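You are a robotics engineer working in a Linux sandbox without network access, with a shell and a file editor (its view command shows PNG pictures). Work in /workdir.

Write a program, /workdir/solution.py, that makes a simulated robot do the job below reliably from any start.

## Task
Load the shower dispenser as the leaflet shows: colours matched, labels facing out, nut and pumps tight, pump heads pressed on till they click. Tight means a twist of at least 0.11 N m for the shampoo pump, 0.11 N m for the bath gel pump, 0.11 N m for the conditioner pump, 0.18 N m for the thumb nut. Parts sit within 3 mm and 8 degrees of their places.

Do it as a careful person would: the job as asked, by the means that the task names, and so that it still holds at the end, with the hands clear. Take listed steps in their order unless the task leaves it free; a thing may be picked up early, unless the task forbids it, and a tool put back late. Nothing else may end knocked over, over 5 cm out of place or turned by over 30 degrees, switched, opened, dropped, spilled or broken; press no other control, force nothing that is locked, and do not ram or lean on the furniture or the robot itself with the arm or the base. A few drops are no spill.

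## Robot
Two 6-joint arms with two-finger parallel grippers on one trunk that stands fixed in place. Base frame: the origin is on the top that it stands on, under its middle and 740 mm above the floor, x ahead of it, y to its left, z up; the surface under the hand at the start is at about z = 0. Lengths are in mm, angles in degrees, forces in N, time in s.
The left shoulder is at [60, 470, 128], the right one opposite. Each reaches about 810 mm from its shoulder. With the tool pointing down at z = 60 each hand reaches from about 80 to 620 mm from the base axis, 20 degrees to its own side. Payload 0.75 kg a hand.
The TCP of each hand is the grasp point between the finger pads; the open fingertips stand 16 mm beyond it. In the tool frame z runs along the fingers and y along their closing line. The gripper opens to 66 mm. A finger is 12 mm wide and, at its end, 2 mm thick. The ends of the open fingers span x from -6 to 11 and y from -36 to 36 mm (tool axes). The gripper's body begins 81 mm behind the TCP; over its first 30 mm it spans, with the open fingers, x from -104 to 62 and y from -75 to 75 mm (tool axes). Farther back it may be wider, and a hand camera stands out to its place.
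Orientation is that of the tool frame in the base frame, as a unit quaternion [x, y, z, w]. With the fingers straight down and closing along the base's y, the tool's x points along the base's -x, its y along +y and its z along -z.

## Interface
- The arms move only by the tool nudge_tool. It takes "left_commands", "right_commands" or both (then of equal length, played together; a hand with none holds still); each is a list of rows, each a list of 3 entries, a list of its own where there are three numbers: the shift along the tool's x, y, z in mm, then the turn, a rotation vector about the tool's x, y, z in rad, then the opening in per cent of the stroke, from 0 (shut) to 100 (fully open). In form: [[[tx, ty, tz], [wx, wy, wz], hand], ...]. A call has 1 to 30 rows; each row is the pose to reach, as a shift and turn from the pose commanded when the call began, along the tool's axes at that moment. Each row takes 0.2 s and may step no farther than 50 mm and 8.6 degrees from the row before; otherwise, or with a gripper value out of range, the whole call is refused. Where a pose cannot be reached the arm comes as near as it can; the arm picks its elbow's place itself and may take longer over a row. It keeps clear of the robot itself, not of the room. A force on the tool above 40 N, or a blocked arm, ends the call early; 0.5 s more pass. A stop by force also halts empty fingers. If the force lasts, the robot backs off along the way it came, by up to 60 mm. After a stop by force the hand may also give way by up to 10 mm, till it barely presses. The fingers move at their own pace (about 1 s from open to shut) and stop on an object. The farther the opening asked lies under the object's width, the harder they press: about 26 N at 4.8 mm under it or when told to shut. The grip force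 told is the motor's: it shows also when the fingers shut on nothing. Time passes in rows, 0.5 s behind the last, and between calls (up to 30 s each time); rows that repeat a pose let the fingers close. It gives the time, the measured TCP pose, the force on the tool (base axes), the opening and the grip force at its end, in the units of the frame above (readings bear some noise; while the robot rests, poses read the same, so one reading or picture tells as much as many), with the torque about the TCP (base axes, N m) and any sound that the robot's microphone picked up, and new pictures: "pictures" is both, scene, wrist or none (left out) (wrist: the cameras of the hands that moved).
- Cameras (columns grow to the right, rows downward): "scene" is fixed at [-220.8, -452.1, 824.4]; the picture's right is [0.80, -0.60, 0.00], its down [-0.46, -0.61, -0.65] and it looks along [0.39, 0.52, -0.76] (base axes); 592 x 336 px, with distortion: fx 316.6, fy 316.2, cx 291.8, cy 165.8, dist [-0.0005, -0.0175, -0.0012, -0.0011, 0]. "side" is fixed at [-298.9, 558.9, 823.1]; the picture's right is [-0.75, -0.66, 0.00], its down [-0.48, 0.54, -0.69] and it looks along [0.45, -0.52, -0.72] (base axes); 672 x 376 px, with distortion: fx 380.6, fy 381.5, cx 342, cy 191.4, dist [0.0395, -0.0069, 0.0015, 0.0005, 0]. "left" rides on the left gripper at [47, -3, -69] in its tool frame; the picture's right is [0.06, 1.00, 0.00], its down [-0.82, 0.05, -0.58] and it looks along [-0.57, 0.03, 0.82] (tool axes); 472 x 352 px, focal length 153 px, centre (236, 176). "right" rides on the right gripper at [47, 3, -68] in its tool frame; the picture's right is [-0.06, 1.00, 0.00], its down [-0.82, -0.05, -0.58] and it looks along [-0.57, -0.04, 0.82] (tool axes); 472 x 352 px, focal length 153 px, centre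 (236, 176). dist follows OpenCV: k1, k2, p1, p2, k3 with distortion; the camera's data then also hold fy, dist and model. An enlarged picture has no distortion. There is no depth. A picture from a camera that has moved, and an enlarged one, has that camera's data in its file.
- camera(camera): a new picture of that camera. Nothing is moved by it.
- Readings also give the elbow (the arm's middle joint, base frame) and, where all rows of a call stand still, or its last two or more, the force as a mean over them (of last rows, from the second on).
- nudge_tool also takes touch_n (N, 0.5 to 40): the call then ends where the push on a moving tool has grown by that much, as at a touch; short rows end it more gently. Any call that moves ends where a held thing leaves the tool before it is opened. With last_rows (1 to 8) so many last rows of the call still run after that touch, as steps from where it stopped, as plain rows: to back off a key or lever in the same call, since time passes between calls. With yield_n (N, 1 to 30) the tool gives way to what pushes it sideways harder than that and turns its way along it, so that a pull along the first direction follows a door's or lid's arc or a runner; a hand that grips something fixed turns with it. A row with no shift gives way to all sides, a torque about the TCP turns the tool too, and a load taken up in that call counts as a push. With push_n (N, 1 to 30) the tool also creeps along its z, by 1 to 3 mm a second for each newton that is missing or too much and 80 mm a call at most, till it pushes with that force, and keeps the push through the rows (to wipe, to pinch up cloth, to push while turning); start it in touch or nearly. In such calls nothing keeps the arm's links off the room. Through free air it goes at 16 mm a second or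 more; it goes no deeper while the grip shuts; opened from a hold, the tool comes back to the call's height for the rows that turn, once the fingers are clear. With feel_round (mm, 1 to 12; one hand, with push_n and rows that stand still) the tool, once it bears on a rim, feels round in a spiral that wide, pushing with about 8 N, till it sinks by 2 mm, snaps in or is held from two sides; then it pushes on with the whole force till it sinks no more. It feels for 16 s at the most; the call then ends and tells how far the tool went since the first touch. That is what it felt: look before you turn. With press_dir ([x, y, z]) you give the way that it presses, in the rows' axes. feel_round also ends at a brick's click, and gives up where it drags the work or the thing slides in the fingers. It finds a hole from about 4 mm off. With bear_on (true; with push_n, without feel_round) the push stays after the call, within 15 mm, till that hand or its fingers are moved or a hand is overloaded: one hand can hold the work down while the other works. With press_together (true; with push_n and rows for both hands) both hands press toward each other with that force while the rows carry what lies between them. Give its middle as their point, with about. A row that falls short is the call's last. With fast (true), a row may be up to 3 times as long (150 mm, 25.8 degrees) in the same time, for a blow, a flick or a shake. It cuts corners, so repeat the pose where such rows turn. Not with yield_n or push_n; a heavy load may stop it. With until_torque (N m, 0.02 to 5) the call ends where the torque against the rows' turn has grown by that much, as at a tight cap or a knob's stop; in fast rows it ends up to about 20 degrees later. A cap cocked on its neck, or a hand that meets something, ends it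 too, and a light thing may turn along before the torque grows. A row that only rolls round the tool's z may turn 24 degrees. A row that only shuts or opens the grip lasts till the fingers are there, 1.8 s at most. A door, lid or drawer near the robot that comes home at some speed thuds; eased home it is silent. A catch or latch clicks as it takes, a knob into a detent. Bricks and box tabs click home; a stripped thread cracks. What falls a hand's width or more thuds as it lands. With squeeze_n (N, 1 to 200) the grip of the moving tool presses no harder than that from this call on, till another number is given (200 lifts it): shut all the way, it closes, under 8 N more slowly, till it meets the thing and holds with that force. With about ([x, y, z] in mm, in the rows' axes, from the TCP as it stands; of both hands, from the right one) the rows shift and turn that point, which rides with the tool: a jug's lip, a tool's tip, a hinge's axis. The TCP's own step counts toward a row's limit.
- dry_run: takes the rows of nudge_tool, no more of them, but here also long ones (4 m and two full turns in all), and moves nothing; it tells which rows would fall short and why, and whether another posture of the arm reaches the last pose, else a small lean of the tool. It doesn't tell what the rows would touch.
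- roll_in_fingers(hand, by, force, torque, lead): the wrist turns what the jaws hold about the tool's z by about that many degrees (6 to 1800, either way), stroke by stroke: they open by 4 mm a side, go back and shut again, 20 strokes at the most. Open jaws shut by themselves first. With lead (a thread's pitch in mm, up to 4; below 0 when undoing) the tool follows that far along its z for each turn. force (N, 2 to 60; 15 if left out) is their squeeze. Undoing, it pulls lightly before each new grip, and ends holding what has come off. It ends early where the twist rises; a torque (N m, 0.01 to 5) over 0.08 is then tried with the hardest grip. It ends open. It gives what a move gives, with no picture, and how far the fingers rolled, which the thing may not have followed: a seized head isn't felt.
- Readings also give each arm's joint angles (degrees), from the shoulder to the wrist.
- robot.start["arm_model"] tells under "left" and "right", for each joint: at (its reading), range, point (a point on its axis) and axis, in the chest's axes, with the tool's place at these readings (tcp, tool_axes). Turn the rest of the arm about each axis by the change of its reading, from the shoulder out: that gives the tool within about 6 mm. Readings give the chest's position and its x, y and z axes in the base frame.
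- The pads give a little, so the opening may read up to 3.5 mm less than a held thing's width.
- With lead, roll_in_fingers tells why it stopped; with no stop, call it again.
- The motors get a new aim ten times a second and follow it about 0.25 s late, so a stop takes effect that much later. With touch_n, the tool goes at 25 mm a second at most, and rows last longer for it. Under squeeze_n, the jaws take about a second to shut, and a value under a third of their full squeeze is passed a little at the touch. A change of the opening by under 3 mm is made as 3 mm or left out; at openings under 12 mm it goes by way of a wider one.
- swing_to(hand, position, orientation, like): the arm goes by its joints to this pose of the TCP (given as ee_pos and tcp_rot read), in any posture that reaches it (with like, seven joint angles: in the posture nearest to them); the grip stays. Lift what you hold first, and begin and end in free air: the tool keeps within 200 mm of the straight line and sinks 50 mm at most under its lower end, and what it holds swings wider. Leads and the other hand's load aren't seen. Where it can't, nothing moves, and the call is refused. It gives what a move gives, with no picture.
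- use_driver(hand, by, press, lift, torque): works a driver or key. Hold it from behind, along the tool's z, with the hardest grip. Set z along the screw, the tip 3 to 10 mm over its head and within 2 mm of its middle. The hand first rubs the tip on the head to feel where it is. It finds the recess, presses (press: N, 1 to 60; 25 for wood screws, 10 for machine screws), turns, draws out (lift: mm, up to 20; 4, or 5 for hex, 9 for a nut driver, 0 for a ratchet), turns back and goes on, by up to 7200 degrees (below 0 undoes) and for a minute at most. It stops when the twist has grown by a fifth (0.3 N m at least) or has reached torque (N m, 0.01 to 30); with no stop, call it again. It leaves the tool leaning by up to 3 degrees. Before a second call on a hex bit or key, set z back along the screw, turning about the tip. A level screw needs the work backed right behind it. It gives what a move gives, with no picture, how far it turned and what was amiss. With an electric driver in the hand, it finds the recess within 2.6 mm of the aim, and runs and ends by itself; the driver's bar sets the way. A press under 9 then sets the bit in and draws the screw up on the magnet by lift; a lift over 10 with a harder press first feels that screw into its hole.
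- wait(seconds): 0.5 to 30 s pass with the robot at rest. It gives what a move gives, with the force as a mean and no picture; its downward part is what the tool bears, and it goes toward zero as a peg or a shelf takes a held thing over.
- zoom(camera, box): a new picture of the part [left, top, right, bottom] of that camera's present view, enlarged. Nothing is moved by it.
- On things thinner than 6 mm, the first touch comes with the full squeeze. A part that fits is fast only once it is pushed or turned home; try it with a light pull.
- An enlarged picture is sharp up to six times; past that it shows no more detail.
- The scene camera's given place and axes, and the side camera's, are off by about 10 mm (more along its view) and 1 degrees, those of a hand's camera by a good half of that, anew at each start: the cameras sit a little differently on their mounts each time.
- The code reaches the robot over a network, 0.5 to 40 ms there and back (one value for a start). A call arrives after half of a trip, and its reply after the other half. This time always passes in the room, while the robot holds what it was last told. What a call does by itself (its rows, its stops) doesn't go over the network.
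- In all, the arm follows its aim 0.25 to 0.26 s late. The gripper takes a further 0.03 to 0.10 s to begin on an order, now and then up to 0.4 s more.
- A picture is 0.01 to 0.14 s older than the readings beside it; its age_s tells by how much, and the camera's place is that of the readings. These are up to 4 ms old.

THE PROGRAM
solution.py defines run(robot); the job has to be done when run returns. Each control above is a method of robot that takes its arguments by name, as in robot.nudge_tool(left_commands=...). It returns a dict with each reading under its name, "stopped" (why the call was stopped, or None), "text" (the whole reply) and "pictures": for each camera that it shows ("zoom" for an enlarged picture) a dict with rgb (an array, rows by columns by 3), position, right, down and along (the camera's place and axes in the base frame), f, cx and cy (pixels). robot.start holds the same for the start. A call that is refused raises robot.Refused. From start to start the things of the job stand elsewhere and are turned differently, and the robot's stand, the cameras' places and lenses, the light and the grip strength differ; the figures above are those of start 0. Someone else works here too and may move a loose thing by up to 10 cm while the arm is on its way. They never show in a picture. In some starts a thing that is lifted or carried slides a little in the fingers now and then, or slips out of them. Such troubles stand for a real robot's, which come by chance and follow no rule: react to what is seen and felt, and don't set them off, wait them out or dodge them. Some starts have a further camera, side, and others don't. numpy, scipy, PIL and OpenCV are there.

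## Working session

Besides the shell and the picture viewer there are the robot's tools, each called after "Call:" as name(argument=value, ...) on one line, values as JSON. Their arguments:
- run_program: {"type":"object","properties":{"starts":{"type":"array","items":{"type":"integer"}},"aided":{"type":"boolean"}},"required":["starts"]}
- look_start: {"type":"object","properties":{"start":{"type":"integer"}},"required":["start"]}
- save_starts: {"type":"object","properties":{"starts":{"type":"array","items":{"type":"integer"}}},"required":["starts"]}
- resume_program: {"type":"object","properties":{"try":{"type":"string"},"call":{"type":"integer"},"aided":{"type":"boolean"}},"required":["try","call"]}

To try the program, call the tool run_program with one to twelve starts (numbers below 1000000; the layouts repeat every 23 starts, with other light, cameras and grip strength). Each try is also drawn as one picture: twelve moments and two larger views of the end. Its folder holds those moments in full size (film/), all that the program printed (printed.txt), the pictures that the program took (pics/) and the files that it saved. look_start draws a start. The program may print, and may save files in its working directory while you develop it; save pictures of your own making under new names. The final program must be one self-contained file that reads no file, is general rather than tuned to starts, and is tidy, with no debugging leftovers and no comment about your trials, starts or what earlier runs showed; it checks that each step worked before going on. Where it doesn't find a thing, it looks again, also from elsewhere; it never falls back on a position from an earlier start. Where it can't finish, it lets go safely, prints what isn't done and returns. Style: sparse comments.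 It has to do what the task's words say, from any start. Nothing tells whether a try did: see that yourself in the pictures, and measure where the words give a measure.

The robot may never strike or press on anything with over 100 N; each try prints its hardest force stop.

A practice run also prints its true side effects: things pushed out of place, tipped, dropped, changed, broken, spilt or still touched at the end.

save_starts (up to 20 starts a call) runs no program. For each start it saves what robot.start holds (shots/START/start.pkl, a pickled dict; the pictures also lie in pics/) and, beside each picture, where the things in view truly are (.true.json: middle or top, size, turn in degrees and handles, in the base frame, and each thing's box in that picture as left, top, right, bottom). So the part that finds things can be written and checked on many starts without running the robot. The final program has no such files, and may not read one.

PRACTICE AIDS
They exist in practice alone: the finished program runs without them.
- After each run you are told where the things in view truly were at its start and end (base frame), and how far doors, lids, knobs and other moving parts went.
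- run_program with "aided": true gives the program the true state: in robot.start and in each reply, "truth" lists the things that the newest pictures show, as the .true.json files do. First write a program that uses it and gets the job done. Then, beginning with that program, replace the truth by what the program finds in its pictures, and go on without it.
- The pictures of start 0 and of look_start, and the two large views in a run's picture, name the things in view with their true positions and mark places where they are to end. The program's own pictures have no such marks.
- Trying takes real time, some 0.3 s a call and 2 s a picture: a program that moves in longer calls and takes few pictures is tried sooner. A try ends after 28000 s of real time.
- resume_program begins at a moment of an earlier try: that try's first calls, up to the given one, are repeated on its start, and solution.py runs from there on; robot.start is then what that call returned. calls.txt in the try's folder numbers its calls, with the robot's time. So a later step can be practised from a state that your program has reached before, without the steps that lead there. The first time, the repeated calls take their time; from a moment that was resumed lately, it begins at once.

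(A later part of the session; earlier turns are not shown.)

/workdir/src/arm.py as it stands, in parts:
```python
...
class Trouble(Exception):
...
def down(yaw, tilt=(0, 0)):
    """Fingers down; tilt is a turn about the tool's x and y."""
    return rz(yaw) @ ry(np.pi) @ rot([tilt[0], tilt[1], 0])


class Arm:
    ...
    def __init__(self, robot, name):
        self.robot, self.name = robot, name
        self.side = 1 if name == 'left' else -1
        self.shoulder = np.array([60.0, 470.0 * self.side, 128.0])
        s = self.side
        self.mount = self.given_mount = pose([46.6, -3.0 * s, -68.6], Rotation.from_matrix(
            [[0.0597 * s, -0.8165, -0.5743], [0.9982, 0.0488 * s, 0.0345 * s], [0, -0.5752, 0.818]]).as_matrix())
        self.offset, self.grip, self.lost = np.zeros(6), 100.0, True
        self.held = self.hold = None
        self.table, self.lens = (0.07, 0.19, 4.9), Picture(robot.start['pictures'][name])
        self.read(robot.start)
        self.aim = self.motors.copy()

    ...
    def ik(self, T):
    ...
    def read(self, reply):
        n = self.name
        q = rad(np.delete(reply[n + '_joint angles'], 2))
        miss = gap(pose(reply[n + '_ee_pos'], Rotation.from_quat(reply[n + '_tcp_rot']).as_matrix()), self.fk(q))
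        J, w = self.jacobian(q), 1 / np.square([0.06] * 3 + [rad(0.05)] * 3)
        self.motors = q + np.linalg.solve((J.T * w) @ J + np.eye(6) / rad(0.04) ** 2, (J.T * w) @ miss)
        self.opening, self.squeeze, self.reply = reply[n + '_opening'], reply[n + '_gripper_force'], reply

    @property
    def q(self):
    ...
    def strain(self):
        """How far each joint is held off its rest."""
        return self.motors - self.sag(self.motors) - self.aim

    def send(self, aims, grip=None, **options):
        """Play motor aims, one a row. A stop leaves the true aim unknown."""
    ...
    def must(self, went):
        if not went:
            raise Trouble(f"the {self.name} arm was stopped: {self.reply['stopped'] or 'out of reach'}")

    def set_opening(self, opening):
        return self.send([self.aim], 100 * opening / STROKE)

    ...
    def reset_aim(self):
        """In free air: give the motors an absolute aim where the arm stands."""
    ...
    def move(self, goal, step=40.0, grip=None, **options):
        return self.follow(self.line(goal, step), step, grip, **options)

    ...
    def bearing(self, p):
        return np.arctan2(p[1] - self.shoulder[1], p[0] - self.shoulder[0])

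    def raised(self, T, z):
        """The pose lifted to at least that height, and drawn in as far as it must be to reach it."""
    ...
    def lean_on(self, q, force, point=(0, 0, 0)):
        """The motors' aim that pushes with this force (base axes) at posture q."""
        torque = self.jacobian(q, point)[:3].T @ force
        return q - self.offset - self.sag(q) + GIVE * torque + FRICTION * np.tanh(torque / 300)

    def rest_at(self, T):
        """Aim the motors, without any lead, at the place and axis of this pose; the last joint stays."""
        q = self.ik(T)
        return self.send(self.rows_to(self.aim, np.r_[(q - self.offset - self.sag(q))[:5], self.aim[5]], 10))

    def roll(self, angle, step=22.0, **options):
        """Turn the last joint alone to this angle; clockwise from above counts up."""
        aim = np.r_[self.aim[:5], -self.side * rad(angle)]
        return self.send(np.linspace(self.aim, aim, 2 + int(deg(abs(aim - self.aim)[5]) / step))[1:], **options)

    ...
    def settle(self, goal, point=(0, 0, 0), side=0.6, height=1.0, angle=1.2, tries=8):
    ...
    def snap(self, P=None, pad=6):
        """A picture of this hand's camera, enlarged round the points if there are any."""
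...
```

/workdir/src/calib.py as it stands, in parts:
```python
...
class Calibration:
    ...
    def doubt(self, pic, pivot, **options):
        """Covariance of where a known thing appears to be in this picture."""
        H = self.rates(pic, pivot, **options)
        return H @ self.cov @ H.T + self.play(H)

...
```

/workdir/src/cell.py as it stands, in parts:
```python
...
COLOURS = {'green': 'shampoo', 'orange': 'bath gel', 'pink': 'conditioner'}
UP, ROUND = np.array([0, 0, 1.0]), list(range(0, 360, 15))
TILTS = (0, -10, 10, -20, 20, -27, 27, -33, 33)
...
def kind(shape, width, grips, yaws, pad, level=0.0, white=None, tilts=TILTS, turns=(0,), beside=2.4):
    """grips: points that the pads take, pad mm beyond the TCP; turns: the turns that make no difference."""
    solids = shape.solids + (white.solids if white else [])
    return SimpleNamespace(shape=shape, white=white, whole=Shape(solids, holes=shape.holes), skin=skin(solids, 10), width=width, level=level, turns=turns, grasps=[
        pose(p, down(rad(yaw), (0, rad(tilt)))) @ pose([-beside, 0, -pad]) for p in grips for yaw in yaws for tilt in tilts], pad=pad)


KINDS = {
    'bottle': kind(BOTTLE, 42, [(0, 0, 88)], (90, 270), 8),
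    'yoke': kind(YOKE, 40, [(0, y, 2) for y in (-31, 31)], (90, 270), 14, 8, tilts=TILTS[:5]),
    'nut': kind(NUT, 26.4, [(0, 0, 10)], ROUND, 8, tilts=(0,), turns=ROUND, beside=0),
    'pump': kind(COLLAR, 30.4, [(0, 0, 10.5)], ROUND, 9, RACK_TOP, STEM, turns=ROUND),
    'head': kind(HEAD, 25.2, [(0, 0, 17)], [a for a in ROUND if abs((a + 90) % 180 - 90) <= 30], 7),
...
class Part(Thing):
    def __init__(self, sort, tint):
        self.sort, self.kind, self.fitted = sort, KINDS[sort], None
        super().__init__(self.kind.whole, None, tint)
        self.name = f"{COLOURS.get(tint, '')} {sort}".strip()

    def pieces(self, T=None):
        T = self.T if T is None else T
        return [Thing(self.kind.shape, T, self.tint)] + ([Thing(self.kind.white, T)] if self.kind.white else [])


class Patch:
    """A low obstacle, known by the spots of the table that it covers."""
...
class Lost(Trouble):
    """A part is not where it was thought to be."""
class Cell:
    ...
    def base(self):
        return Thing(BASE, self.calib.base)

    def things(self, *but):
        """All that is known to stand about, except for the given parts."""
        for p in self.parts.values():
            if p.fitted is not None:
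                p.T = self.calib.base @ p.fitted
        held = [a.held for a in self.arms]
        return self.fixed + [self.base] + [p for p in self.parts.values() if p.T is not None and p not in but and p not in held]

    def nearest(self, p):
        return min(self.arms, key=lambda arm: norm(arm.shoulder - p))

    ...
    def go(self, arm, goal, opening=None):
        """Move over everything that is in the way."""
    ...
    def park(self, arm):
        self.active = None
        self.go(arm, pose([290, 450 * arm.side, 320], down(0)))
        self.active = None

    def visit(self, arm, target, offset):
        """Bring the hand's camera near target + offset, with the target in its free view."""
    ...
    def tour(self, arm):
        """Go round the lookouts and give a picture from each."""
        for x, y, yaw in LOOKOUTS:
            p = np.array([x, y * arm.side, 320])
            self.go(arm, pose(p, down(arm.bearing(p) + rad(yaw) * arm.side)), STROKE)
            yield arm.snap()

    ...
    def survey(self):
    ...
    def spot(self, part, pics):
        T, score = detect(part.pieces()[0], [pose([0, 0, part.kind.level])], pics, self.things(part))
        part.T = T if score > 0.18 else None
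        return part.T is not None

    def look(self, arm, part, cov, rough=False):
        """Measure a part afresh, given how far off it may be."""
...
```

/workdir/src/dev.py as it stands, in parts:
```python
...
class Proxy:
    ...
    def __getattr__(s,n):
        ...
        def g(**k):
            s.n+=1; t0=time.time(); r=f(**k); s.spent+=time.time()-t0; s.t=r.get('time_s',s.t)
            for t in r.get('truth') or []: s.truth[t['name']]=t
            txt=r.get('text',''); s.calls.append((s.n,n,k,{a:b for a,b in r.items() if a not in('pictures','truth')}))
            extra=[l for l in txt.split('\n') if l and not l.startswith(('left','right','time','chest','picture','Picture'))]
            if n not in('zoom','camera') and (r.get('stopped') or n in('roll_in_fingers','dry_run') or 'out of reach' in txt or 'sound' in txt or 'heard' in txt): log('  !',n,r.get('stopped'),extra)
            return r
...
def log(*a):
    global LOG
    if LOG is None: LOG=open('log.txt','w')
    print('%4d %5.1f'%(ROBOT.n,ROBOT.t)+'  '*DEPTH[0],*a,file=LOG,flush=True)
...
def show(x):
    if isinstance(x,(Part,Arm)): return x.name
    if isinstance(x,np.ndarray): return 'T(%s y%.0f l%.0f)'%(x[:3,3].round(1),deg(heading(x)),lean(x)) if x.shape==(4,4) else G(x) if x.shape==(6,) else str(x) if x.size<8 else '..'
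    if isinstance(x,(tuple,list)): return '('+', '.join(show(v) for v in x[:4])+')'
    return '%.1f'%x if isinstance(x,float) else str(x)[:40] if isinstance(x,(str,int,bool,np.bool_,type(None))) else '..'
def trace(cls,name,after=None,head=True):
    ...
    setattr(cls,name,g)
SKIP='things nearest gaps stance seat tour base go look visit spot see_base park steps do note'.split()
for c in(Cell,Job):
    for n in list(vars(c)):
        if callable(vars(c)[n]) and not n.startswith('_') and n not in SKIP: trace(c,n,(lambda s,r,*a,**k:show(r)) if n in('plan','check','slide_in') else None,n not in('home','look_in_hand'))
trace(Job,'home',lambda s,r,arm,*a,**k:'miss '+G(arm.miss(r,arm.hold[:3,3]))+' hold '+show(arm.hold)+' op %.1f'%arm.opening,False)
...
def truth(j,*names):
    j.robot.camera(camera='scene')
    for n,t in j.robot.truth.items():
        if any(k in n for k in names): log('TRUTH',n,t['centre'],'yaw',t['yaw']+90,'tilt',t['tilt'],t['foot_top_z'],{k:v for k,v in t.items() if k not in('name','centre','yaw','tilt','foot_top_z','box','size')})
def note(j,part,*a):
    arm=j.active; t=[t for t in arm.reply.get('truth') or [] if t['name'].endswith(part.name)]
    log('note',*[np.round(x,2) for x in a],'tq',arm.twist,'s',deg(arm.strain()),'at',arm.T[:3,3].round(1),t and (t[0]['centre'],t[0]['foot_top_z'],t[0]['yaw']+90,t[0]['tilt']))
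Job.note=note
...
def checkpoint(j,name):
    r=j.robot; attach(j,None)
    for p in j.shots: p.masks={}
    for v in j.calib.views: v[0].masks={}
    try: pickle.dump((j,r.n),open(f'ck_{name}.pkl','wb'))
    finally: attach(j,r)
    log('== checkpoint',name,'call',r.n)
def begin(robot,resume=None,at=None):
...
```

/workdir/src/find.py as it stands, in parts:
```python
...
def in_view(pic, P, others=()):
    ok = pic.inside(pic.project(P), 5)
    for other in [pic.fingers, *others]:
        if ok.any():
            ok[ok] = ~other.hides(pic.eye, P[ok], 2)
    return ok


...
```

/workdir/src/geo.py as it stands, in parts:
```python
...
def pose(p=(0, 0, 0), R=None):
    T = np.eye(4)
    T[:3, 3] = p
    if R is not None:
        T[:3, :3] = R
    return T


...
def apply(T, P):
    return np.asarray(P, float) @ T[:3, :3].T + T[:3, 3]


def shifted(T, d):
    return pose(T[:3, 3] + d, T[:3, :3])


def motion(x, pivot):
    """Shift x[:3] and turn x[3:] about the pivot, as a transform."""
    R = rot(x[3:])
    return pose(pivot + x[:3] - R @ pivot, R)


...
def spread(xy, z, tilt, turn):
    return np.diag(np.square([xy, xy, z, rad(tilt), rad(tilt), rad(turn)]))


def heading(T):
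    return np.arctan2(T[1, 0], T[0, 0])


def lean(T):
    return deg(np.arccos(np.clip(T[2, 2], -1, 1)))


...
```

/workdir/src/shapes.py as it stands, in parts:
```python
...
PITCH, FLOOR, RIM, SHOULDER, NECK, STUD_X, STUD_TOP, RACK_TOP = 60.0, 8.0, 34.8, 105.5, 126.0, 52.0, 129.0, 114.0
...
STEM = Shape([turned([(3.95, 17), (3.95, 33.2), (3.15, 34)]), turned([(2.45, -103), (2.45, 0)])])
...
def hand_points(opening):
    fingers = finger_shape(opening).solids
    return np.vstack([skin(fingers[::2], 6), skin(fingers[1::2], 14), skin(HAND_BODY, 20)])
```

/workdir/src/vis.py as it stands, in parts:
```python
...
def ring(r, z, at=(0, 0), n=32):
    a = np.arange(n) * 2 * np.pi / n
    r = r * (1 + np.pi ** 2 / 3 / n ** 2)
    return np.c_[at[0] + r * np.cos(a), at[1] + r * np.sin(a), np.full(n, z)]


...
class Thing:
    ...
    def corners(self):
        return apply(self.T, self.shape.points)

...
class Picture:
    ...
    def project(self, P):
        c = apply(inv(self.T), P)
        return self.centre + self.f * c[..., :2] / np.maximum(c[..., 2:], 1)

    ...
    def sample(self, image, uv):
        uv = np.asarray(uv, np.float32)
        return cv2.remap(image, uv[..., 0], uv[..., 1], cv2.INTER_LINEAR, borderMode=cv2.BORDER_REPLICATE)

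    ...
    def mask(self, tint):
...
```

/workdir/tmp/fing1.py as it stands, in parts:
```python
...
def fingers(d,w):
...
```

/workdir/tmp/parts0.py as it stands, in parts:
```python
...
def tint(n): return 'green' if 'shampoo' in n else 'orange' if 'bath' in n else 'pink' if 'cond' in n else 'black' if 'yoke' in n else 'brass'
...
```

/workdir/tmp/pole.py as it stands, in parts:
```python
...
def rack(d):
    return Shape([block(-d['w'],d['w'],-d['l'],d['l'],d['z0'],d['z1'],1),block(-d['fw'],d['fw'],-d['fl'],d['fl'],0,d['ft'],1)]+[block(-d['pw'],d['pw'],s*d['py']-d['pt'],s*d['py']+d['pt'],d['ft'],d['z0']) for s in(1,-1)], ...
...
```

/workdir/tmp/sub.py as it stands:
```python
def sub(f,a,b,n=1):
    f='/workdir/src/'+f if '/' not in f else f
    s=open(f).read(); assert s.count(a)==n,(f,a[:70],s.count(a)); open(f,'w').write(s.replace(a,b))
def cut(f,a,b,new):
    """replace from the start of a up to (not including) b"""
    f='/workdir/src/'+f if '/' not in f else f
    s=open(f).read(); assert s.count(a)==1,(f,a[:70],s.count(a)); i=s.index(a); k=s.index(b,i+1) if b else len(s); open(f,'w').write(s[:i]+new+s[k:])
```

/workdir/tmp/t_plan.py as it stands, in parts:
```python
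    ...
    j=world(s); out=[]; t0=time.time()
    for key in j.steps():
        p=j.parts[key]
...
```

```bash
cd /workdir && cp -r src tmp/src_v1 && cat > src/job.py <<'E'
from cell import *


# ---------------------------------------------------------------- the job

def fitting(mouth, rest, stages, side, angle, pitch=None, grip=None, twist=None):
    """Heights over the seat where a part meets its mate and where it comes to rest; stops over the mouth; the aim's tolerance."""
    return SimpleNamespace(**locals())


FITTINGS = {
    'bottle': fitting(26.8, 0, (30, 8, 3), 0.9, 1.0),
    'yoke': fitting(20.5, 0, (28, 8, 3), 0.55, 0.4),
    'nut': fitting(10.5, 5.7, (28, 10, 3), 0.7, 1.0, pitch=1, grip=15.3, twist=0.18),
    'pump': fitting(14.3, 9.5, (122, 110, 30, 10, 3), 0.7, 1.0, pitch=3, grip=9.5, twist=0.11),
    'head': fitting(12.2, 4.5, (30, 10, 3), 0.55, 1.0),
}
MATES = {'pump': 'bottle', 'head': 'pump'}


def upright(T, z):
    return pose([*T[:2, 3], z], rz(heading(T)))


class Job(Cell):
    def mate(self, part):
        return self.parts.get((MATES.get(part.sort), part.tint))

    def seat(self, part):
        """Where the part belongs, in the base's frame."""
        if part.sort == 'bottle':
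            return pose([0, self.pocket[part.tint], FLOOR])
        if part.sort == 'yoke':
            holes = np.array([(0, self.pocket[t]) for t in COLOURS] + [(STUD_X, 0)])
            pegs = np.array([apply(self.parts['bottle', t].fitted, [0, 0, NECK])[:2] for t in COLOURS] + [(STUD_X, 0)])
            A = np.vstack([[[1, 0, -y], [0, 1, x]] for x, y in holes])
            x, y, turn = np.linalg.lstsq(A, (pegs - holes).ravel(), rcond=None)[0]
            return pose([x, y, FLOOR + SHOULDER], rz(turn))
        if part.sort == 'nut':
            return pose([STUD_X, 0, FLOOR + SHOULDER + 5])
        top = NECK if part.sort == 'pump' else STEM.points[:, 2].max()
        return pose(apply(self.mate(part).fitted, [0, 0, top - FITTINGS[part.sort].mouth]))

    def dispenser(self, *but):
        """The base and what is fitted on it."""
        return [self.base] + [t for p in self.things(*but) if getattr(p, 'fitted', None) is not None for t in p.pieces()]

    # ------------------------------------------------------------ planning

    def stance(self, arm, part, T, rise):
        """The cost of having the hand at this pose: nearness to obstacles and to the ends of its reach."""
        slack = min(arm.slack(T), arm.slack(shifted(T, rise * UP)))
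        if slack < 0.5:
            return np.inf
        P = hand_points(round(part.kind.width + 10))
        gaps = np.minimum(self.gaps(apply(T, P), part), self.gaps(apply(shifted(T, 30 * UP), P), part))
        room = gaps[:-1].min()
        return (max(0, 14 - room) / 5) ** 2 + 20 * max(0, 2 - room) + max(0, -gaps[-1]) / 12 + 4 / (1 + slack) + (arm.ik(T)[5] / 1.6) ** 2

    def plan(self, part, start, goal, rise, turns):
        """The cheapest way from one pose of a part to another: its cost, arm, grasp and turn about the part's axis."""
        best, costs = (np.inf,), {}
        for arm, grasp in itertools.product(self.arms, part.kind.grasps):
            cost = ((180 - lean(grasp)) / 14) ** 2
            if cost < best[0]:
                cost += self.stance(arm, part, start @ grasp, lift(part, start))
            for turn in (pose(R=rz(rad(a))) for a in turns) if cost < best[0] else ():
                key = arm.name, (np.round(turn @ grasp, 2) + 0.0).tobytes()
                if key not in costs:
                    costs[key] = self.stance(arm, part, goal @ turn @ grasp, rise)
                if cost + costs[key] < best[0]:
                    best = cost + costs[key], arm, grasp, turn
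        return best

    def plan_to_seat(self, part, start):
        fitting = FITTINGS[part.sort]
        return self.plan(part, start, self.calib.base @ self.seat(part), fitting.mouth + fitting.stages[0], part.kind.turns)

    def relay(self, part):
        """Set a part down on a free spot from which it can go to its seat."""
        spots = [pose([x, y, 0]) for x in range(20, 301, 40) for y in range(-320, 321, 40)]
        around = np.vstack([ring(norm(part.shape.points[:, :2], axis=1).max() + 25, 3), [0, 0, 3]])
        spots = [T for T in spots if self.gaps(apply(T, around), part).min() > 8]
        spots.sort(key=lambda T: norm((T - part.T)[:2, 3]) + 2 * norm((T - self.calib.base)[:2, 3]))
        for spot, yaw in itertools.product(spots[:24:2], rad([0, 45, -45, 90, -90])):
            spot = pose(spot[:3, 3], rz(heading(self.calib.base) + yaw))
            way = self.plan(part, part.T, spot, 40, part.kind.turns)
            if way[0] < AFFORDABLE and self.plan_to_seat(part, spot)[0] < AFFORDABLE:
                self.take(way[1], part, way[2])
                return self.set_down(way[1], spot @ way[3])
        raise Trouble(f'no hand can bring the {part.name} to its place')

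    # ------------------------------------------------------------ picking up

    def inspect(self, part):
        """Look at a loose part from above."""
        arm, yoke = self.nearest(part.T[:3, 3]), part.sort == 'yoke'
        top = apply(part.T, [0, 0, part.shape.points[:, 2].max()])
        self.visit(arm, top, (260 if yoke else 190) * UP)
        self.look(arm, part, spread(6, 5, 7, 5) if yoke else spread(6, 0.5, 0.2, 10), rough=True)
        pic = self.look(arm, part, spread(2, 3, 3, 2) if yoke else spread(2, 0.5, 0.2, 2))
        if yoke:
            spots = np.stack(np.meshgrid(*(c + np.arange(-100, 100, 3.0) for c in part.T[:2, 3]), 14.0), -1).reshape(-1, 3)
            wood = in_view(pic, spots, self.things()) & (pic.sample(pic.mask('wood'), pic.project(spots)[None])[0] > 0.6)
            self.rest = [Patch(spots[wood, :2], 14)]
        if part.sort == 'bottle':
            self.find_label(arm, part)

    def label_signs(self, part, pics):
        """For each face of a bottle: its pose, how much it looks like a label between coloured bands, and how well it was seen."""
        spots = np.array([[(-21, y, z) for y in (-12, -4, 4, 12) for z in zs] for zs in ((48, 65, 84), (30, 34, 97))]).reshape(-1, 3)
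        faces, signs, seen = [part.T @ pose(R=rz(k * np.pi / 2)) for k in range(4)], np.zeros(4), np.zeros(4)
        for (k, T), pic in itertools.product(enumerate(faces), pics):
            P = apply(T, spots)
            way = pic.eye - P.mean(0)
            weight = -T[:3, 0] @ way / norm(way) ** 2 * 300
            free = in_view(pic, P, self.things(part)).reshape(2, -1)
            if weight > 0.2 and free.mean(1).min() > 0.6:
                label, band = np.average(pic.sample(pic.mask(part.tint), pic.project(P)[None]).reshape(2, -1), 1, free)
                signs[k], seen[k] = signs[k] + weight * (band - label), seen[k] + weight
        return faces, signs / (seen + 0.1), seen

    def find_label(self, arm, part):
        """Turn the bottle's frame to the face with the label."""
        pics = part.shots + [arm.snap()]
        for _ in range(4):
            faces, signs, seen = self.label_signs(part, pics)
            if np.sort(signs)[-1] > 0.2 + max(0, np.sort(signs)[-2]):
                part.T = faces[signs.argmax()]
                return
            T = faces[np.argmin(seen - [0.1 * F[:3, 0] @ self.calib.base[:3, 0] for F in faces])]
            self.visit(arm, apply(T, [0, 0, 70]), 190 * UP - 130 * T[:3, 0])
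            self.look(arm, part, spread(2, 0.5, 0.2, 2))
            pics.append(arm.snap(part.corners()))
        raise Lost(f'the label of the {part.name} is not to be seen')

    def take(self, arm, part, grasp):
        """Come down round the part, shut the fingers and lift it clear."""
        width, yoke = part.kind.width, part.sort == 'yoke'
        self.go(arm, shifted(part.T @ grasp, 40 * UP), width + 16)
        for rise in (40 if part.sort == 'bottle' else 28), 6:
            self.look(arm, part, spread(3, 2, 1.5, 2) if yoke else spread(3, 0.5, 0.2, 2))
            goal = shifted(part.T @ grasp, rise * UP)
            arm.must(arm.move(goal, 15))
            arm.settle(goal, side=1.5, height=2.5, angle=2, tries=3)
        self.look(arm, part, spread(1.5, 1.5, 1, 1) if yoke else spread(1.5, 0.5, 0.2, 1))
        goal = part.T @ grasp
        if yoke:
            arm.settle(shifted(goal, 6 * UP), side=0.8, height=2)
            arm.set_opening(width + 6)
            goal = goal @ pose([0, 0, min(0, apply(goal, hand_points(round(width + 6)))[:, 2].min() - part.corners()[:, 2].min() + 1)])
        arm.must(arm.move(goal, 6))
        arm.settle(goal, (0, 0, part.kind.pad), side=0.7, height=0.8, tries=5)
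        arm.set_opening(0)
        if abs(arm.opening - width + 1.5) > 4:
            raise Lost(f'the fingers missed the {part.name}')
        hold = inv(arm.T) @ part.T
        centring = gap(inv(grasp), hold) * [0, 1, 0, 1, 0, len(part.kind.turns) == 1]
        arm.held, arm.hold = part, motion(-centring, np.array([0, 0, part.kind.pad])) @ hold
        arm.hold[1, 3] -= apply(arm.hold @ grasp, [0, 0, part.kind.pad])[1]
        arm.must(arm.move(shifted(arm.T, lift(part, part.T) * UP), 15))
        self.look_in_hand(arm, [arm.snap(part.pieces(arm.T @ arm.hold)[0].corners(), 14)])

    def look_in_hand(self, arm, pics, others=()):
        """Measure how the held part sits in the fingers."""
        part, tool = arm.held, pics[0].tool
        axes = np.kron(np.eye(2), tool[:3, :3])
        pieces, pivot = part.pieces(tool @ arm.hold), apply(tool, [0, 0, part.kind.pad])
        fits = [fit(pieces, pics, axes @ np.diag(np.square([x, 1.0, z, rad(0.5), rad(tip), rad(0.6)])) @ axes.T, pivot, [pics[0].fingers, *others], rough)
                for x, z, tip, rough in ((1, 1, 1, False), (3, 6, 7, True))]
        found = max(fits, key=lambda f: f.share + 0.06 * (f is fits[0]))
        if found.share < 0.45 or arm.opening < part.kind.width - 6:
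            raise Lost(f'the {part.name} has slipped')
        arm.hold = inv(tool) @ found.move @ tool @ arm.hold

    # ------------------------------------------------------------ putting in place

    def home(self, arm):
        """Look at the held part and the dispenser together; gives the tool's pose with the part on its seat."""
        part, mate, group = arm.held, self.mate(arm.held), self.dispenser()
        mouth = apply(self.calib.base @ self.seat(part), FITTINGS[part.sort].mouth * UP)
        held = Thing(part.shape, arm.T @ arm.hold)
        pics = [arm.snap(np.vstack([t.corners() for t in group])), arm.snap(part.pieces(held.T)[0].corners())]
        if part.sort != 'yoke':
            pics.append(arm.snap(mouth + ring(26, 0, n=8)))
        self.look_in_hand(arm, pics[1:] if part.sort != 'yoke' else pics, [mate.at(arm.drift @ mate.T)] if part.sort == 'pump' else [])
        held.T = pics[0].tool @ arm.hold
        cov = 3 * self.calib.doubt(pics[0], mouth, base=True) + spread(1, 1.5, 0.4, 0.3)
        found = fit([t.at(arm.drift @ t.T) for t in group], pics[::2], cov, mouth, [pics[0].fingers, held])
        if found.share < 0.45:
            raise Trouble(f'the place for the {part.name} is not to be made out')
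        arm.drift = found.move @ arm.drift
        if mate:
            T, others = arm.drift @ mate.T, [t.at(arm.drift @ t.T) for t in self.dispenser(mate)]
            found = fit(mate.pieces(T), pics[2:], spread(0.4, 0.02, 0.02, 0.5), mouth, [pics[0].fingers, held] + others)
            if found.share > 0.6:
                mate.fitted = inv(arm.drift @ self.calib.base) @ found.move @ T
        return arm.drift @ self.calib.base @ self.seat(part) @ arm.turn @ inv(arm.hold)

    def line_up(self, arm, stages):
        """Bring the held part to just above its mouth; gives the tool's pose with the part on its seat."""
        fitting, home = FITTINGS[arm.held.sort], self.home(arm)
        for stage in stages + stages[-1:] * 3:
            rise, tip, last = (fitting.mouth + stage) * UP, arm.hold[:3, 3], stage == stages[-1]
            if abs(arm.miss(shifted(home, rise), tip)[2]) > 3:
                arm.must(arm.move(shifted(home, rise), 12))
            arm.settle(shifted(home, rise), tip, *((0.8 * fitting.side, 1.2, fitting.angle) if last else (1.2, 2.5, 2 * fitting.angle)))
            home = self.home(arm)
            miss = arm.miss(shifted(home, rise), tip)
            if last and norm(miss[:2]) < fitting.side and deg(norm(miss[3:])) < 1.5 * fitting.angle:
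                break
        return home

    def slide_in(self, arm, home):
        """Lower the held part through its mouth till it rests; False if it catches on the way."""
        fitting = FITTINGS[arm.held.sort]
        for rise in np.linspace(fitting.mouth, fitting.rest - 1.5, 3 + int((fitting.mouth - fitting.rest) / 9))[1:]:
            arm.must(arm.move(shifted(home, rise * UP), 4))
            height = -arm.miss(home, arm.hold[:3, 3])[2]
            self.note(arm.held, rise, height)
            if height > max(rise + 4.5, fitting.rest + 3):
                return False
        return True

    def bring(self, part):
        """Fetch a part and lower it onto its mate; gives the arm and the tool's pose with the part on its seat."""
        self.locate(part)
        self.inspect(part)
        if self.plan_to_seat(part, part.T)[0] > AFFORDABLE:
            self.relay(part)
            self.inspect(part)
        cost, *way = self.plan_to_seat(part, part.T)
        if cost > 2 * AFFORDABLE:
            raise Trouble(f'no hand can bring the {part.name} to its place')
        (arm, grasp, arm.turn), fitting = way, FITTINGS[part.sort]
        self.take(arm, part, grasp)
        self.go(arm, shifted(self.calib.base @ self.seat(part) @ arm.turn @ inv(arm.hold), (fitting.mouth + fitting.stages[0]) * UP))
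        arm.drift, stages = pose(), fitting.stages[1:]
        for _ in range(4):
            home = self.line_up(arm, stages)
            if self.slide_in(arm, home):
                return arm, home
            arm.must(arm.move(shifted(home, (fitting.mouth + 8) * UP), 6))
            stages = stages[-1:]
        raise Trouble(f'the {part.name} does not go in')

    def let_go(self, arm, rise=45):
        part = arm.held
        arm.rest_at(arm.T)
        arm.set_opening(part.kind.width + 8)
        part.T, part.shots, arm.held = arm.T @ arm.hold, [], None
        arm.must(arm.move(shifted(arm.T, rise * UP), 15))

    def set_down(self, arm, T):
        """Stand the held part at this pose on the table, or hang it in the rack."""
        part = arm.held
        self.go(arm, shifted(T @ inv(arm.hold), lift(part, T) * UP))
        self.look_in_hand(arm, [arm.snap(part.pieces(arm.T @ arm.hold)[0].corners(), 14)])
        for rise in lift(part, T), 5:
            goal = shifted(T @ inv(arm.hold), rise * UP)
            arm.must(arm.move(goal, 12))
            arm.settle(goal, arm.hold[:3, 3], 1.0, 2.0, 1.5, 4)
        arm.move(shifted(goal, -7 * UP), 3)
        self.let_go(arm)
        part.T = T

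    # ------------------------------------------------------------ checking

    def view(self, arm, part):
        """A close picture of a part on the dispenser, with its camera placed by the rest of the dispenser."""
        group, pivot = self.dispenser(part), apply(part.T, part.kind.shape.points.mean(0))
        pics = [arm.snap(np.vstack([t.corners() for t in group])), arm.snap(part.pieces()[0].corners(), 10)]
        found = fit(group, pics, 3 * self.calib.doubt(pics[0], pivot, base=True), pivot, [pics[0].fingers, part])
        arm.drift = found.move if found.share > 0.45 else pose()
        pics[1].T, pics[1].fingers.T = inv(arm.drift) @ pics[1].T, inv(arm.drift) @ pics[1].fingers.T
        return pics[1]

    def check(self, arm, part, rise=0.0):
        """Measure a part from above and from the front, and note it as fitted if it is on its seat."""
        seat = shifted(self.seat(part), rise * UP)
        part.fitted, part.T = None, self.calib.base @ seat
        part.shots = [self.view(arm, part)]
        self.visit(arm, apply(part.T, [0, 0, part.kind.shape.points[:, 2].mean()]), self.calib.base[:3, :3] @ [-105, 0, 150])
        part.shots.append(self.view(arm, part))
        others = self.dispenser(part)
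        found = fit(part.pieces(), part.shots, spread(1, 2, 1, 0.1 if len(part.kind.turns) > 1 else 2), None, others)
        part.T = found.move @ part.T
        fitted = inv(self.calib.base) @ part.T
        miss = gap(fitted, seat)
        self.note(part, found.share, miss[:3], deg(miss[3:]))
        if found.share < 0.45 or norm(miss[:2]) > 2.6 or abs(miss[2]) > 2.2 or deg(norm(miss[3:])) > 6:
            raise Lost(f'the {part.name} is not on its seat')
        if part.sort == 'bottle':
            _, signs, seen = self.label_signs(part, part.shots)
            self.note(part, signs, seen)
            if seen[0] and signs[0] < 0.05:
                raise Trouble(f'the label of the {part.name} does not face out')
        part.fitted = upright(fitted, seat[2, 3])

    # ------------------------------------------------------------ screwing and pressing

    def stroke_start(self, arm, part, grip, angle):
        """Open, wind the wrist to the angle and take the part afresh."""
        arm.set_opening(part.kind.width + 8)
        arm.reset_aim()
        arm.must(arm.rest_at(grip) and arm.roll(angle))
        arm.set_opening(0)
        if abs(arm.opening - part.kind.width + 1) > 3:
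            raise Lost(f'the fingers missed the {part.name}')

    def screw(self, part):
        """Turn a part that sits on its thread till it is tight."""
        thread = FITTINGS[part.sort]
        full = 360 * thread.rest / thread.pitch

        def grip(arm, frame=pose()):
            p = apply(frame @ self.calib.base @ self.seat(part), (thread.grip + thread.rest * max(0, 1 - part.turned / full)) * UP)
            return pose(p, frame[:3, :3] @ down(arm.bearing(p)))

        arm = min(self.arms, key=lambda a: self.stance(a, part, grip(a), 45) - 0.2 * (a is self.active))
        for rise in 45, 12:
            self.go(arm, shifted(grip(arm), rise * UP), part.kind.width + 10)
            self.view(arm, part)
        arm.settle(shifted(grip(arm, arm.drift), 12 * UP), side=1, height=2, tries=4)
        arm.must(arm.move(grip(arm, arm.drift), 6))
        arm.settle(grip(arm, arm.drift), side=0.6, angle=1)
        stalls, jams = 0, 0
        while stalls < 3:
            if part.turned > full + 1200:
                raise Lost(f'the {part.name} does not take its thread')
            self.stroke_start(arm, part, grip(arm, arm.drift), -150)
            start = arm.rolled
            arm.rest_at(shifted(grip(arm, arm.drift), -(2 + thread.pitch / 2) * UP))
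            went = arm.roll(150, 20, until_torque=0.13)
            progress = arm.rolled - start
            part.turned += progress * (progress > 20)
            stalls = 0 if went else stalls + 1 if progress < 20 else 1
            self.note(part, progress, part.turned)
            if went:
                arm.rest_at(grip(arm, arm.drift))
            elif stalls == 3 and part.turned < 0.95 * full and jams < 3:
                self.stroke_start(arm, part, grip(arm, arm.drift), 0)
                arm.roll(-60, 10)
                part.turned, stalls, jams = part.turned + arm.rolled, 0, jams + 1
        self.stroke_start(arm, part, grip(arm, arm.drift), 0)
        twists = [0.0]
        for angle in range(3, 31, 3):
            arm.roll(angle)
            twists.append(arm.twist)
            self.note(part, angle)
            if np.mean(twists[-2:]) > 1.5 * thread.twist + 0.1:
                break
        arm.set_opening(part.kind.width + 8)
        arm.must(arm.move(shifted(arm.T, 45 * UP), 15))
        if max(np.convolve(twists, [0.5, 0.5])) < thread.twist + 0.06:
            raise Trouble(f'the {part.name} is not tight')
        return arm

    def press(self, arm, home):
        """Push the held head down, harder and harder, till it clicks."""
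        q, tip = arm.ik(shifted(home, UP)), arm.hold[:3, 3]
        for force in range(3, 28, 3):
            clicked = 'snap' in arm.heard
            arm.send([arm.lean_on(q, -force * UP, tip)] * 2)
            self.note(arm.held, force, -arm.miss(home, tip)[2])
            if clicked:
                break
        return 'snap' in arm.heard

    # ------------------------------------------------------------ the steps

    def load(self, part):
        fitting = FITTINGS[part.sort]
        if part.fitted is None:
            arm, home = self.bring(part)
            clicked = part.sort != 'head' or self.press(arm, home)
            self.let_go(arm, 70 if part.sort in ('bottle', 'yoke') else 45)
            if not clicked:
                raise Trouble(f'the {part.name} did not click')
            part.turned = 0.0
            self.check(arm, part, fitting.rest if fitting.pitch else 0)
        if fitting.pitch:
            self.check(self.screw(part), part)

    def recover(self, part, trouble):
        """Get the hand free after a mishap."""
        arm = self.active
        if arm is None:
            return
        if arm.held and arm.set_opening(0) is not None and arm.opening > part.kind.width - 6:
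            arm.move(shifted(arm.T, 40 * UP), 15)
            return self.set_down(arm, part.T)
        if arm.held:
            part.T = upright(arm.T @ arm.hold, 0)
        arm.held = None
        arm.set_opening(max(arm.opening, part.kind.width + 8))
        arm.move(arm.raised(arm.T, arm.T[2, 3] + 45), 15)
        if isinstance(trouble, Lost):
            part.lose()

    def do(self, part):
        for _ in range(6):
            try:
                return self.load(part)
            except Trouble as trouble:
                print(f'{trouble}; trying again')
                self.recover(part, trouble)
        raise Trouble(f'the {part.name} could not be fitted')

    def steps(self):
        """The parts in the leaflet's order; of a kind, the one that goes farthest first."""
        order = []
        for sort in FITTINGS:
            parts = [p for p in self.parts.values() if p.sort == sort]
            arm = self.nearest(np.mean([p.T[:3, 3] for p in parts if p.T is not None] or [np.zeros(3)], 0))
            order += sorted(parts, key=lambda p: -norm(apply(self.calib.base, [0, self.pocket.get(p.tint, 0), 0]) - arm.shoulder))
        return order

    def note(self, *a):
        pass
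E
python - <<'E'
import sys; sys.path.insert(0,'/workdir/tmp')
from sub import *
sub('job.py',"MATES = {'pump': 'bottle', 'head': 'pump'}\n","MATES = {'pump': 'bottle', 'head': 'pump'}\nAFFORDABLE = 30\n")
sub('job.py',"class Job(Cell):",'''def lift(part, T):
    """How far a part at this pose must rise to be clear."""
    return RACK_TOP + 2 if part.sort == 'pump' and lean(T) < 45 else 40


class Job(Cell):''')
sub('job.py',"        arm.drift, stages = pose(), fitting.stages[1:]\n","        arm.drift, arm.heard, stages = pose(), '', fitting.stages[1:]\n")
sub('arm.py',"        self.held = self.hold = None\n","        self.held, self.hold, self.turn, self.drift, self.heard = None, pose(), pose(), pose(), ''\n")
sub('arm.py',"reply[n + '_gripper_force'], reply\n","reply[n + '_gripper_force'], reply\n        self.heard += str(reply.get('heard') or '')\n")
sub('cell.py',"ROUND, 8, tilts=(0,), turns=ROUND, beside=0)","ROUND, 8, tilts=TILTS[:5], turns=ROUND)")
sub('cell.py',"        self.sort, self.kind, self.fitted = sort, KINDS[sort], None\n","        self.sort, self.kind, self.fitted, self.shots, self.last, self.turned = sort, KINDS[sort], None, [], None, 0.0\n")
sub('cell.py',"    def pieces(self, T=None):",'''    def lose(self):
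        self.last, self.T, self.fitted = self.last if self.T is None else self.T[:3, 3] * [1, 1, 0], None, None

    def pieces(self, T=None):''')
sub('cell.py',"        part.T = T if score > 0.18 else None\n        return part.T is not None\n",'''        part.T, part.shots = T if score > 0.18 else None, list(pics)
        return part.T is not None

    def locate(self, part):
        """Search for a missing part, first round where it was last and then everywhere."""
        if part.T is not None:
            return
        pics, arms = [], self.arms
        if part.last is not None:
            arms = sorted(arms, key=lambda arm: norm(arm.shoulder - part.last))
            for offset in (0, 0, 320), (-100, 40, 290), (90, -40, 290):
                self.visit(arms[0], part.last, np.array(offset))
                pics.append(arms[0].snap())
            if self.spot(part, pics):
                return
        for arm in arms:
            pics += self.tour(arm)
            if self.spot(part, pics):
                return
        raise Trouble(f'the {part.name} is not to be found')
''')
s=open('/workdir/src/dev.py').read()
s=s.replace("SKIP='things nearest gaps stance seat tour base go look visit spot see_base park steps do note'","SKIP='things nearest gaps stance seat tour base go look visit spot see_base park steps note mate dispenser label_signs plan stroke_start view locate'")
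s=s.replace("if n in('plan','check','slide_in') else None,n not in('home','look_in_hand'))","if n in('plan_to_seat','slide_in','press') else None,n not in('home','look_in_hand','plan_to_seat'))")
s=s.replace("isinstance(x,(str,int,bool,np.bool_,type(None)))","isinstance(x,(str,int,bool,np.bool_,type(None),Exception))").replace("str(x)[:40]","str(x)[:90]")
s=s.replace("""    log('note',*[np.round(x,2) for x in a],'tq',arm.twist,'s',deg(arm.strain()),'at',arm.T[:3,3].round(1),t and (t[0]['centre'],t[0]['foot_top_z'],t[0]['yaw']+90,t[0]['tilt']))""",
"""    t=[t for n,t in j.robot.truth.items() if n.endswith(part.name)]
    log('note',sys._getframe(1).f_code.co_name,*[np.round(x,2) for x in a],'tq',arm.twist,'s6 %.2f'%deg(arm.strain())[5],'F',arm.reply[arm.name+'_ft_force'],*(t and (t[0]['centre'],t[0]['foot_top_z'],t[0]['yaw']+90,t[0]['tilt'])))""")
s=s.replace("log('  !',n,r.get('stopped'),extra)","log('  !',n,str(r.get('stopped'))[:90],[e for e in extra if not e.startswith('stopped')])")
s+='''
def main(robot,resume=None,at=None,only=None):
    t0=time.time(); j=begin(robot,resume,at); out='ok'
    try:
        if not resume: j.survey(); j.order=j.steps(); j.done=[]; checkpoint(j,'survey')
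        for p in j.order:
            if p in j.done or (only and p.sort not in only): continue
            j.do(p); j.done.append(p); checkpoint(j,p.sort+'_'+p.tint)
        j.park(j.active)
    except Exception: log(traceback.format_exc()); out=traceback.format_exc()[-200:]
    pickle.dump(j.robot.calls,open('calls.pkl','wb'))
    print(out,'real',round(time.time()-t0),'in calls',round(j.robot.spent),time.strftime('%H:%M:%S',time.gmtime(t0)))
'''
s=s.replace("    for p in j.shots: p.masks={}\n","    for p in j.shots+[q for x in j.parts.values() for q in x.shots]: p.masks={}\n")
open('/workdir/src/dev.py','w').write(s)
s=open('/workdir/tmp/t_plan.py').read()
s=s[:s.index("    for key in j.steps():")]+'''    for p in j.steps():
        if p.T is None: continue
        c,*w=j.plan_to_seat(p,p.T); out.append('%s%s:%s%d/%.0f'%(p.tint[0].upper(),p.sort[0],w and w[0].name[0],w and 180-lean(w[1]) or 0,c))
        if c>AFFORDABLE:
            j.take=lambda *a:None; j.set_down=lambda arm,T:out.append('relay%s'%T[:2,3]); j.relay(p)
        p.fitted=j.seat(p)
    print(s,' '.join(out),'%.0fs'%(time.time()-t0),flush=True)
'''
open('/workdir/tmp/t_plan.py','w').write(s)
E
python tmp/t_plan.py 0 14 21 16 22; df -h /workdir | tail -1; du -sh runs/020_start4 runs/020_start4/* | sort -h | tail -5
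cat > solution.py <<'E'
import sys; sys.path.insert(0,'/workdir/src')
import dev
from dev import *
dev.SAVE=1; dev.FINELOG=False
def run(robot): main(robot)
E
```

```text
0 Pb:l0/1 Ob:l0/4 Gb:l0/1 By:l0/2 Bn:r19/8 Gp:r27/16 Op:r19/12 Pp:r0/8 Gh:r26/6 Oh:r10/2 Ph:r10/2 4s
14 Pb:l19/245 relay[100. 120.] Ob:l0/4 Gb:l0/0 By:l0/2 Bn:r10/6 Gp:r10/10 Op:r0/8 Pp:r0/8 Gh:r0/1 Oh:r0/4 Ph:r0/1 4s
21 Pb:l0/1 Ob:l0/4 Gb:l0/0 By:l0/2 Bn:r19/8 Gp:r27/16 Op:r19/12 Pp:r0/8 Gh:r27/6 Oh:r10/2 Ph:r0/1 4s
16 Pb:l19/3 Ob:l0/4 Gb:l0/0 By:l0/2 Bn:r10/7 Gp:r10/10 Op:r0/8 Pp:r0/8 Gh:r0/2 Oh:r0/1 Ph:r0/3 4s
22 Pb:l0/1 Ob:l0/4 Gb:l0/0 By:l0/2 Bn:r19/8 Gp:r19/12 Op:r0/9 Pp:r0/8 Gh:r10/2 Oh:r0/4 Ph:r0/1 4s
/dev/vda        252G  4.7G   77G   6% /
275M	runs/020_start4
```

```bash
cd /workdir && sed -i 's/grip=15.3/grip=21.0/; s/grip=9.5/grip=19.0/' src/job.py && du -sh runs/021_start4/* runs/013_start4/* | sort -h | tail -6
```

```text
69M	runs/013_start4/ck_bottle_pink.pkl
69M	runs/013_start4/ck_survey.pkl
69M	runs/013_start4/ck_yoke_black.pkl
70M	runs/021_start4/ck_head_lined.pkl
70M	runs/021_start4/ck_head_on.pkl
108M	runs/013_start4/fits
```

Call:
run_program(starts=[0,1,22,10], aided=true)

```text
start 0: the program ran to its end; ended at 641 s after 812 calls; force stops 0; side effects: none; picture: runs/022_start0/film.png
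truly, at the start (base frame, mm): square shampoo bottle middle [197.0, 319.0, 63.0], turned -106.0 degrees; square bath gel bottle middle [268.0, 210.0, 63.0], turned -94.0 degrees; square conditioner bottle middle [291.0, 431.0, 63.0], turned -105.0 degrees; locking yoke middle [20.0, 231.0, 3.0], turned -62.0 degrees; thumb nut middle [153.0, -97.0, 8.0], turned -104.0 degrees; shampoo pump middle [220.0, -282.0, 79.0], turned -90.0 degrees; bath gel pump middle [220.0, -158.0, 79.0], turned -90.0 degrees; conditioner pump middle [220.0, -220.0, 79.0], turned -90.0 degrees; shampoo pump head middle [29.0, -199.0, 11.0], turned -122.0 degrees; bath gel pump head middle [-16.0, -275.0, 11.0], turned -129.0 degrees; conditioner pump head middle [137.0, -191.0, 11.0], turned -110.0 degrees; leaflet middle [464.0, 78.0, 133.0], turned -88.0 degrees
truly, at the end (base frame, mm): square shampoo bottle middle [160.0, 110.0, 71.0], turned -89.0 degrees; square bath gel bottle middle [160.0, 49.0, 71.0], turned -90.0 degrees; square conditioner bottle middle [160.0, -11.0, 71.0], turned -90.0 degrees; locking yoke middle [182.0, 50.0, 116.0], turned -90.0 degrees; thumb nut middle [212.0, 50.0, 126.0], turned -156.0 degrees; shampoo pump middle [236.0, -238.0, 13.0], turned 155.0 degrees; bath gel pump middle [220.0, -158.0, 79.0], turned -90.0 degrees; conditioner pump middle [220.0, -220.0, 79.0], turned -90.0 degrees; shampoo pump head middle [29.0, -199.0, 11.0], turned -122.0 degrees; bath gel pump head middle [-16.0, -275.0, 11.0], turned -129.0 degrees; conditioner pump head middle [137.0, -191.0, 11.0], turned -110.0 degrees; leaflet middle [464.0, 78.0, 133.0], turned -88.0 degrees
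the shampoo pump does not go in; trying again
the shampoo pump does not go in; trying again
as stopped: {self.reply['stopped'] or 'out of reach'}")
arm.Trouble: the right arm was stopped: stopped in row 9 (right hand): the held thing left the tool; the commanded pose is now the measured one
 real 540 in calls 496 15:11:53

start 1: the program ran to its end; ended at 671 s after 909 calls; force stops 0; side effects: none; picture: runs/022_start1/film.png
truly, at the start (base frame, mm): square shampoo bottle middle [191.0, 221.0, 63.0], turned -109.0 degrees; square bath gel bottle middle [259.0, 119.0, 63.0], turned -99.0 degrees; square conditioner bottle middle [303.0, 280.0, 63.0], turned -105.0 degrees; locking yoke middle [53.0, 175.0, 17.0], turned -95.0 degrees; thumb nut middle [27.0, -285.0, 8.0], turned -60.0 degrees; shampoo pump middle [220.0, -382.0, 79.0], turned -90.0 degrees; bath gel pump middle [220.0, -258.0, 79.0], turned -90.0 degrees; conditioner pump middle [220.0, -320.0, 79.0], turned -90.0 degrees; shampoo pump head middle [136.0, -288.0, 11.0], turned -71.0 degrees; bath gel pump head middle [138.0, -361.0, 11.0], turned -57.0 degrees; conditioner pump head middle [-4.0, -159.0, 11.0], turned -117.0 degrees
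truly, at the end (base frame, mm): square shampoo bottle middle [161.0, 11.0, 71.0], turned -90.0 degrees; square bath gel bottle middle [160.0, -49.0, 71.0], turned -90.0 degrees; square conditioner bottle middle [161.0, -109.0, 71.0], turned -90.0 degrees; locking yoke middle [182.0, -49.0, 116.0], turned -90.0 degrees; thumb nut middle [212.0, -50.0, 126.0], turned -117.0 degrees; shampoo pump middle [378.0, -365.0, 11.0], turned 101.0 degrees; bath gel pump middle [220.0, -258.0, 79.0], turned -90.0 degrees; conditioner pump middle [220.0, -320.0, 79.0], turned -90.0 degrees; shampoo pump head middle [136.0, -288.0, 11.0], turned -71.0 degrees; bath gel pump head middle [138.0, -361.0, 11.0], turned -57.0 degrees; conditioner pump head middle [-4.0, -159.0, 11.0], turned -117.0 degrees; leaflet middle [456.0, -58.0, 133.0], turned -82.0 degrees
the shampoo pump does not go in; trying again
the shampoo pump does not go in; trying again
as stopped: {self.reply['stopped'] or 'out of reach'}")
arm.Trouble: the right arm was stopped: stopped in row 9 (right hand): the held thing left the tool; the commanded pose is now the measured one
 real 641 in calls 595 15:11:56

start 22: the program ran to its end; ended at 1063 s after 1116 calls; force stops 0; side effects: none; picture: runs/022_start22/film.png
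truly, at the start (base frame, mm): square shampoo bottle middle [149.0, 283.0, 63.0], turned -77.0 degrees; square bath gel bottle middle [201.0, 202.0, 63.0], turned -103.0 degrees; square conditioner bottle middle [252.0, 396.0, 63.0], turned -86.0 degrees; locking yoke middle [17.0, 247.0, 19.0], turned -71.0 degrees; thumb nut middle [159.0, -148.0, 8.0], turned -103.0 degrees; shampoo pump middle [220.0, -332.0, 79.0], turned -90.0 degrees; bath gel pump middle [220.0, -208.0, 79.0], turned -90.0 degrees; conditioner pump middle [220.0, -270.0, 79.0], turned -90.0 degrees; shampoo pump head middle [66.0, -126.0, 11.0], turned -54.0 degrees; bath gel pump head middle [86.0, -352.0, 11.0], turned -84.0 degrees; conditioner pump head middle [66.0, -220.0, 11.0], turned -68.0 degrees; leaflet middle [443.0, 12.0, 133.0], turned -109.0 degrees
truly, at the end (base frame, mm): square shampoo bottle middle [160.0, 60.0, 71.0], turned -91.0 degrees; square bath gel bottle middle [160.0, 0.0, 71.0], turned -93.0 degrees; square conditioner bottle middle [160.0, -60.0, 71.0], turned -90.0 degrees; locking yoke middle [182.0, 1.0, 116.0], turned -90.0 degrees; thumb nut middle [212.0, 0.0, 126.0], turned 28.0 degrees; shampoo pump middle [160.0, 60.0, 85.0], turned -131.0 degrees; bath gel pump middle [160.0, 0.0, 87.0], turned 85.0 degrees; conditioner pump middle [220.0, -270.0, 79.0], turned -90.0 degrees; shampoo pump head middle [66.0, -126.0, 11.0], turned -54.0 degrees; bath gel pump head middle [86.0, -352.0, 11.0], turned -84.0 degrees; conditioner pump head middle [66.0, -220.0, 11.0], turned -68.0 degrees; leaflet middle [443.0, 12.0, 133.0], turned -109.0 degrees
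the shampoo pump does not go in; trying again
the bath gel pump is not tight; trying again
the bath gel pump is not on its seat; trying again
the bath gel pump is not where it was; trying again
the bath gel pump is not to be found; trying again
the bath gel pump is not to be found; trying again
the bath gel pump is not to be found; trying again
: r=f(self,*a,**k)
           ~^^^^^^^^^^^^^
  File "/workdir/src/job.py", line 414, in do
    raise Trouble(f'the {part.name} could not be fitted')
arm.Trouble: the bath gel pump could not be fitted
 real 930 in calls 881 15:11:53

start 10: the program ran to its end; ended at 235 s after 191 calls; force stops 0; side effects: none; picture: runs/022_start10/film.png
truly, at the start (base frame, mm): square shampoo bottle middle [98.0, -320.0, 63.0], turned 116.0 degrees; square bath gel bottle middle [-29.0, -128.0, 63.0], turned 75.0 degrees; square conditioner bottle middle [-5.0, -273.0, 63.0], turned 124.0 degrees; locking yoke middle [231.0, -340.0, 17.0], turned 82.0 degrees; thumb nut middle [318.0, 40.0, 8.0], turned 126.0 degrees; shampoo pump middle [80.0, 282.0, 79.0], turned 90.0 degrees; bath gel pump middle [80.0, 158.0, 79.0], turned 90.0 degrees; conditioner pump middle [80.0, 220.0, 79.0], turned 90.0 degrees; shampoo pump head middle [246.0, 96.0, 11.0], turned 82.0 degrees; bath gel pump head middle [167.0, 251.0, 11.0], turned 88.0 degrees; conditioner pump head middle [204.0, 152.0, 11.0], turned 84.0 degrees
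truly, at the end (base frame, mm): square shampoo bottle middle [98.0, -320.0, 63.0], turned 116.0 degrees; square bath gel bottle middle [-29.0, -128.0, 63.0], turned 75.0 degrees; square conditioner bottle middle [141.0, 10.0, 71.0], turned 90.0 degrees; locking yoke middle [231.0, -340.0, 17.0], turned 82.0 degrees; thumb nut middle [318.0, 40.0, 8.0], turned 126.0 degrees; shampoo pump middle [80.0, 282.0, 79.0], turned 90.0 degrees; bath gel pump middle [80.0, 158.0, 79.0], turned 90.0 degrees; conditioner pump middle [80.0, 220.0, 79.0], turned 90.0 degrees; shampoo pump head middle [246.0, 96.0, 11.0], turned 82.0 degrees; bath gel pump head middle [167.0, 251.0, 11.0], turned 88.0 degrees; conditioner pump head middle [204.0, 152.0, 11.0], turned 84.0 degrees; leaflet middle [-228.0, -136.0, 133.0], turned 90.0 degrees
the left arm was stopped: out of reach; trying again
the left arm was stopped: out of reach; trying again
the left arm was stopped: out of reach; trying again
the left arm was stopped: out of reach; trying again
the left arm was stopped: out of reach; trying again
the left arm was stopped: out of reach; trying again
r=f(self,*a,**k)
           ~^^^^^^^^^^^^^
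  File "/workdir/src/job.py", line 414, in do
    raise Trouble(f'the {part.name} could not be fitted')
arm.Trouble: the bath gel bottle could not be fitted
 real 139 in calls 124 15:11:55
```

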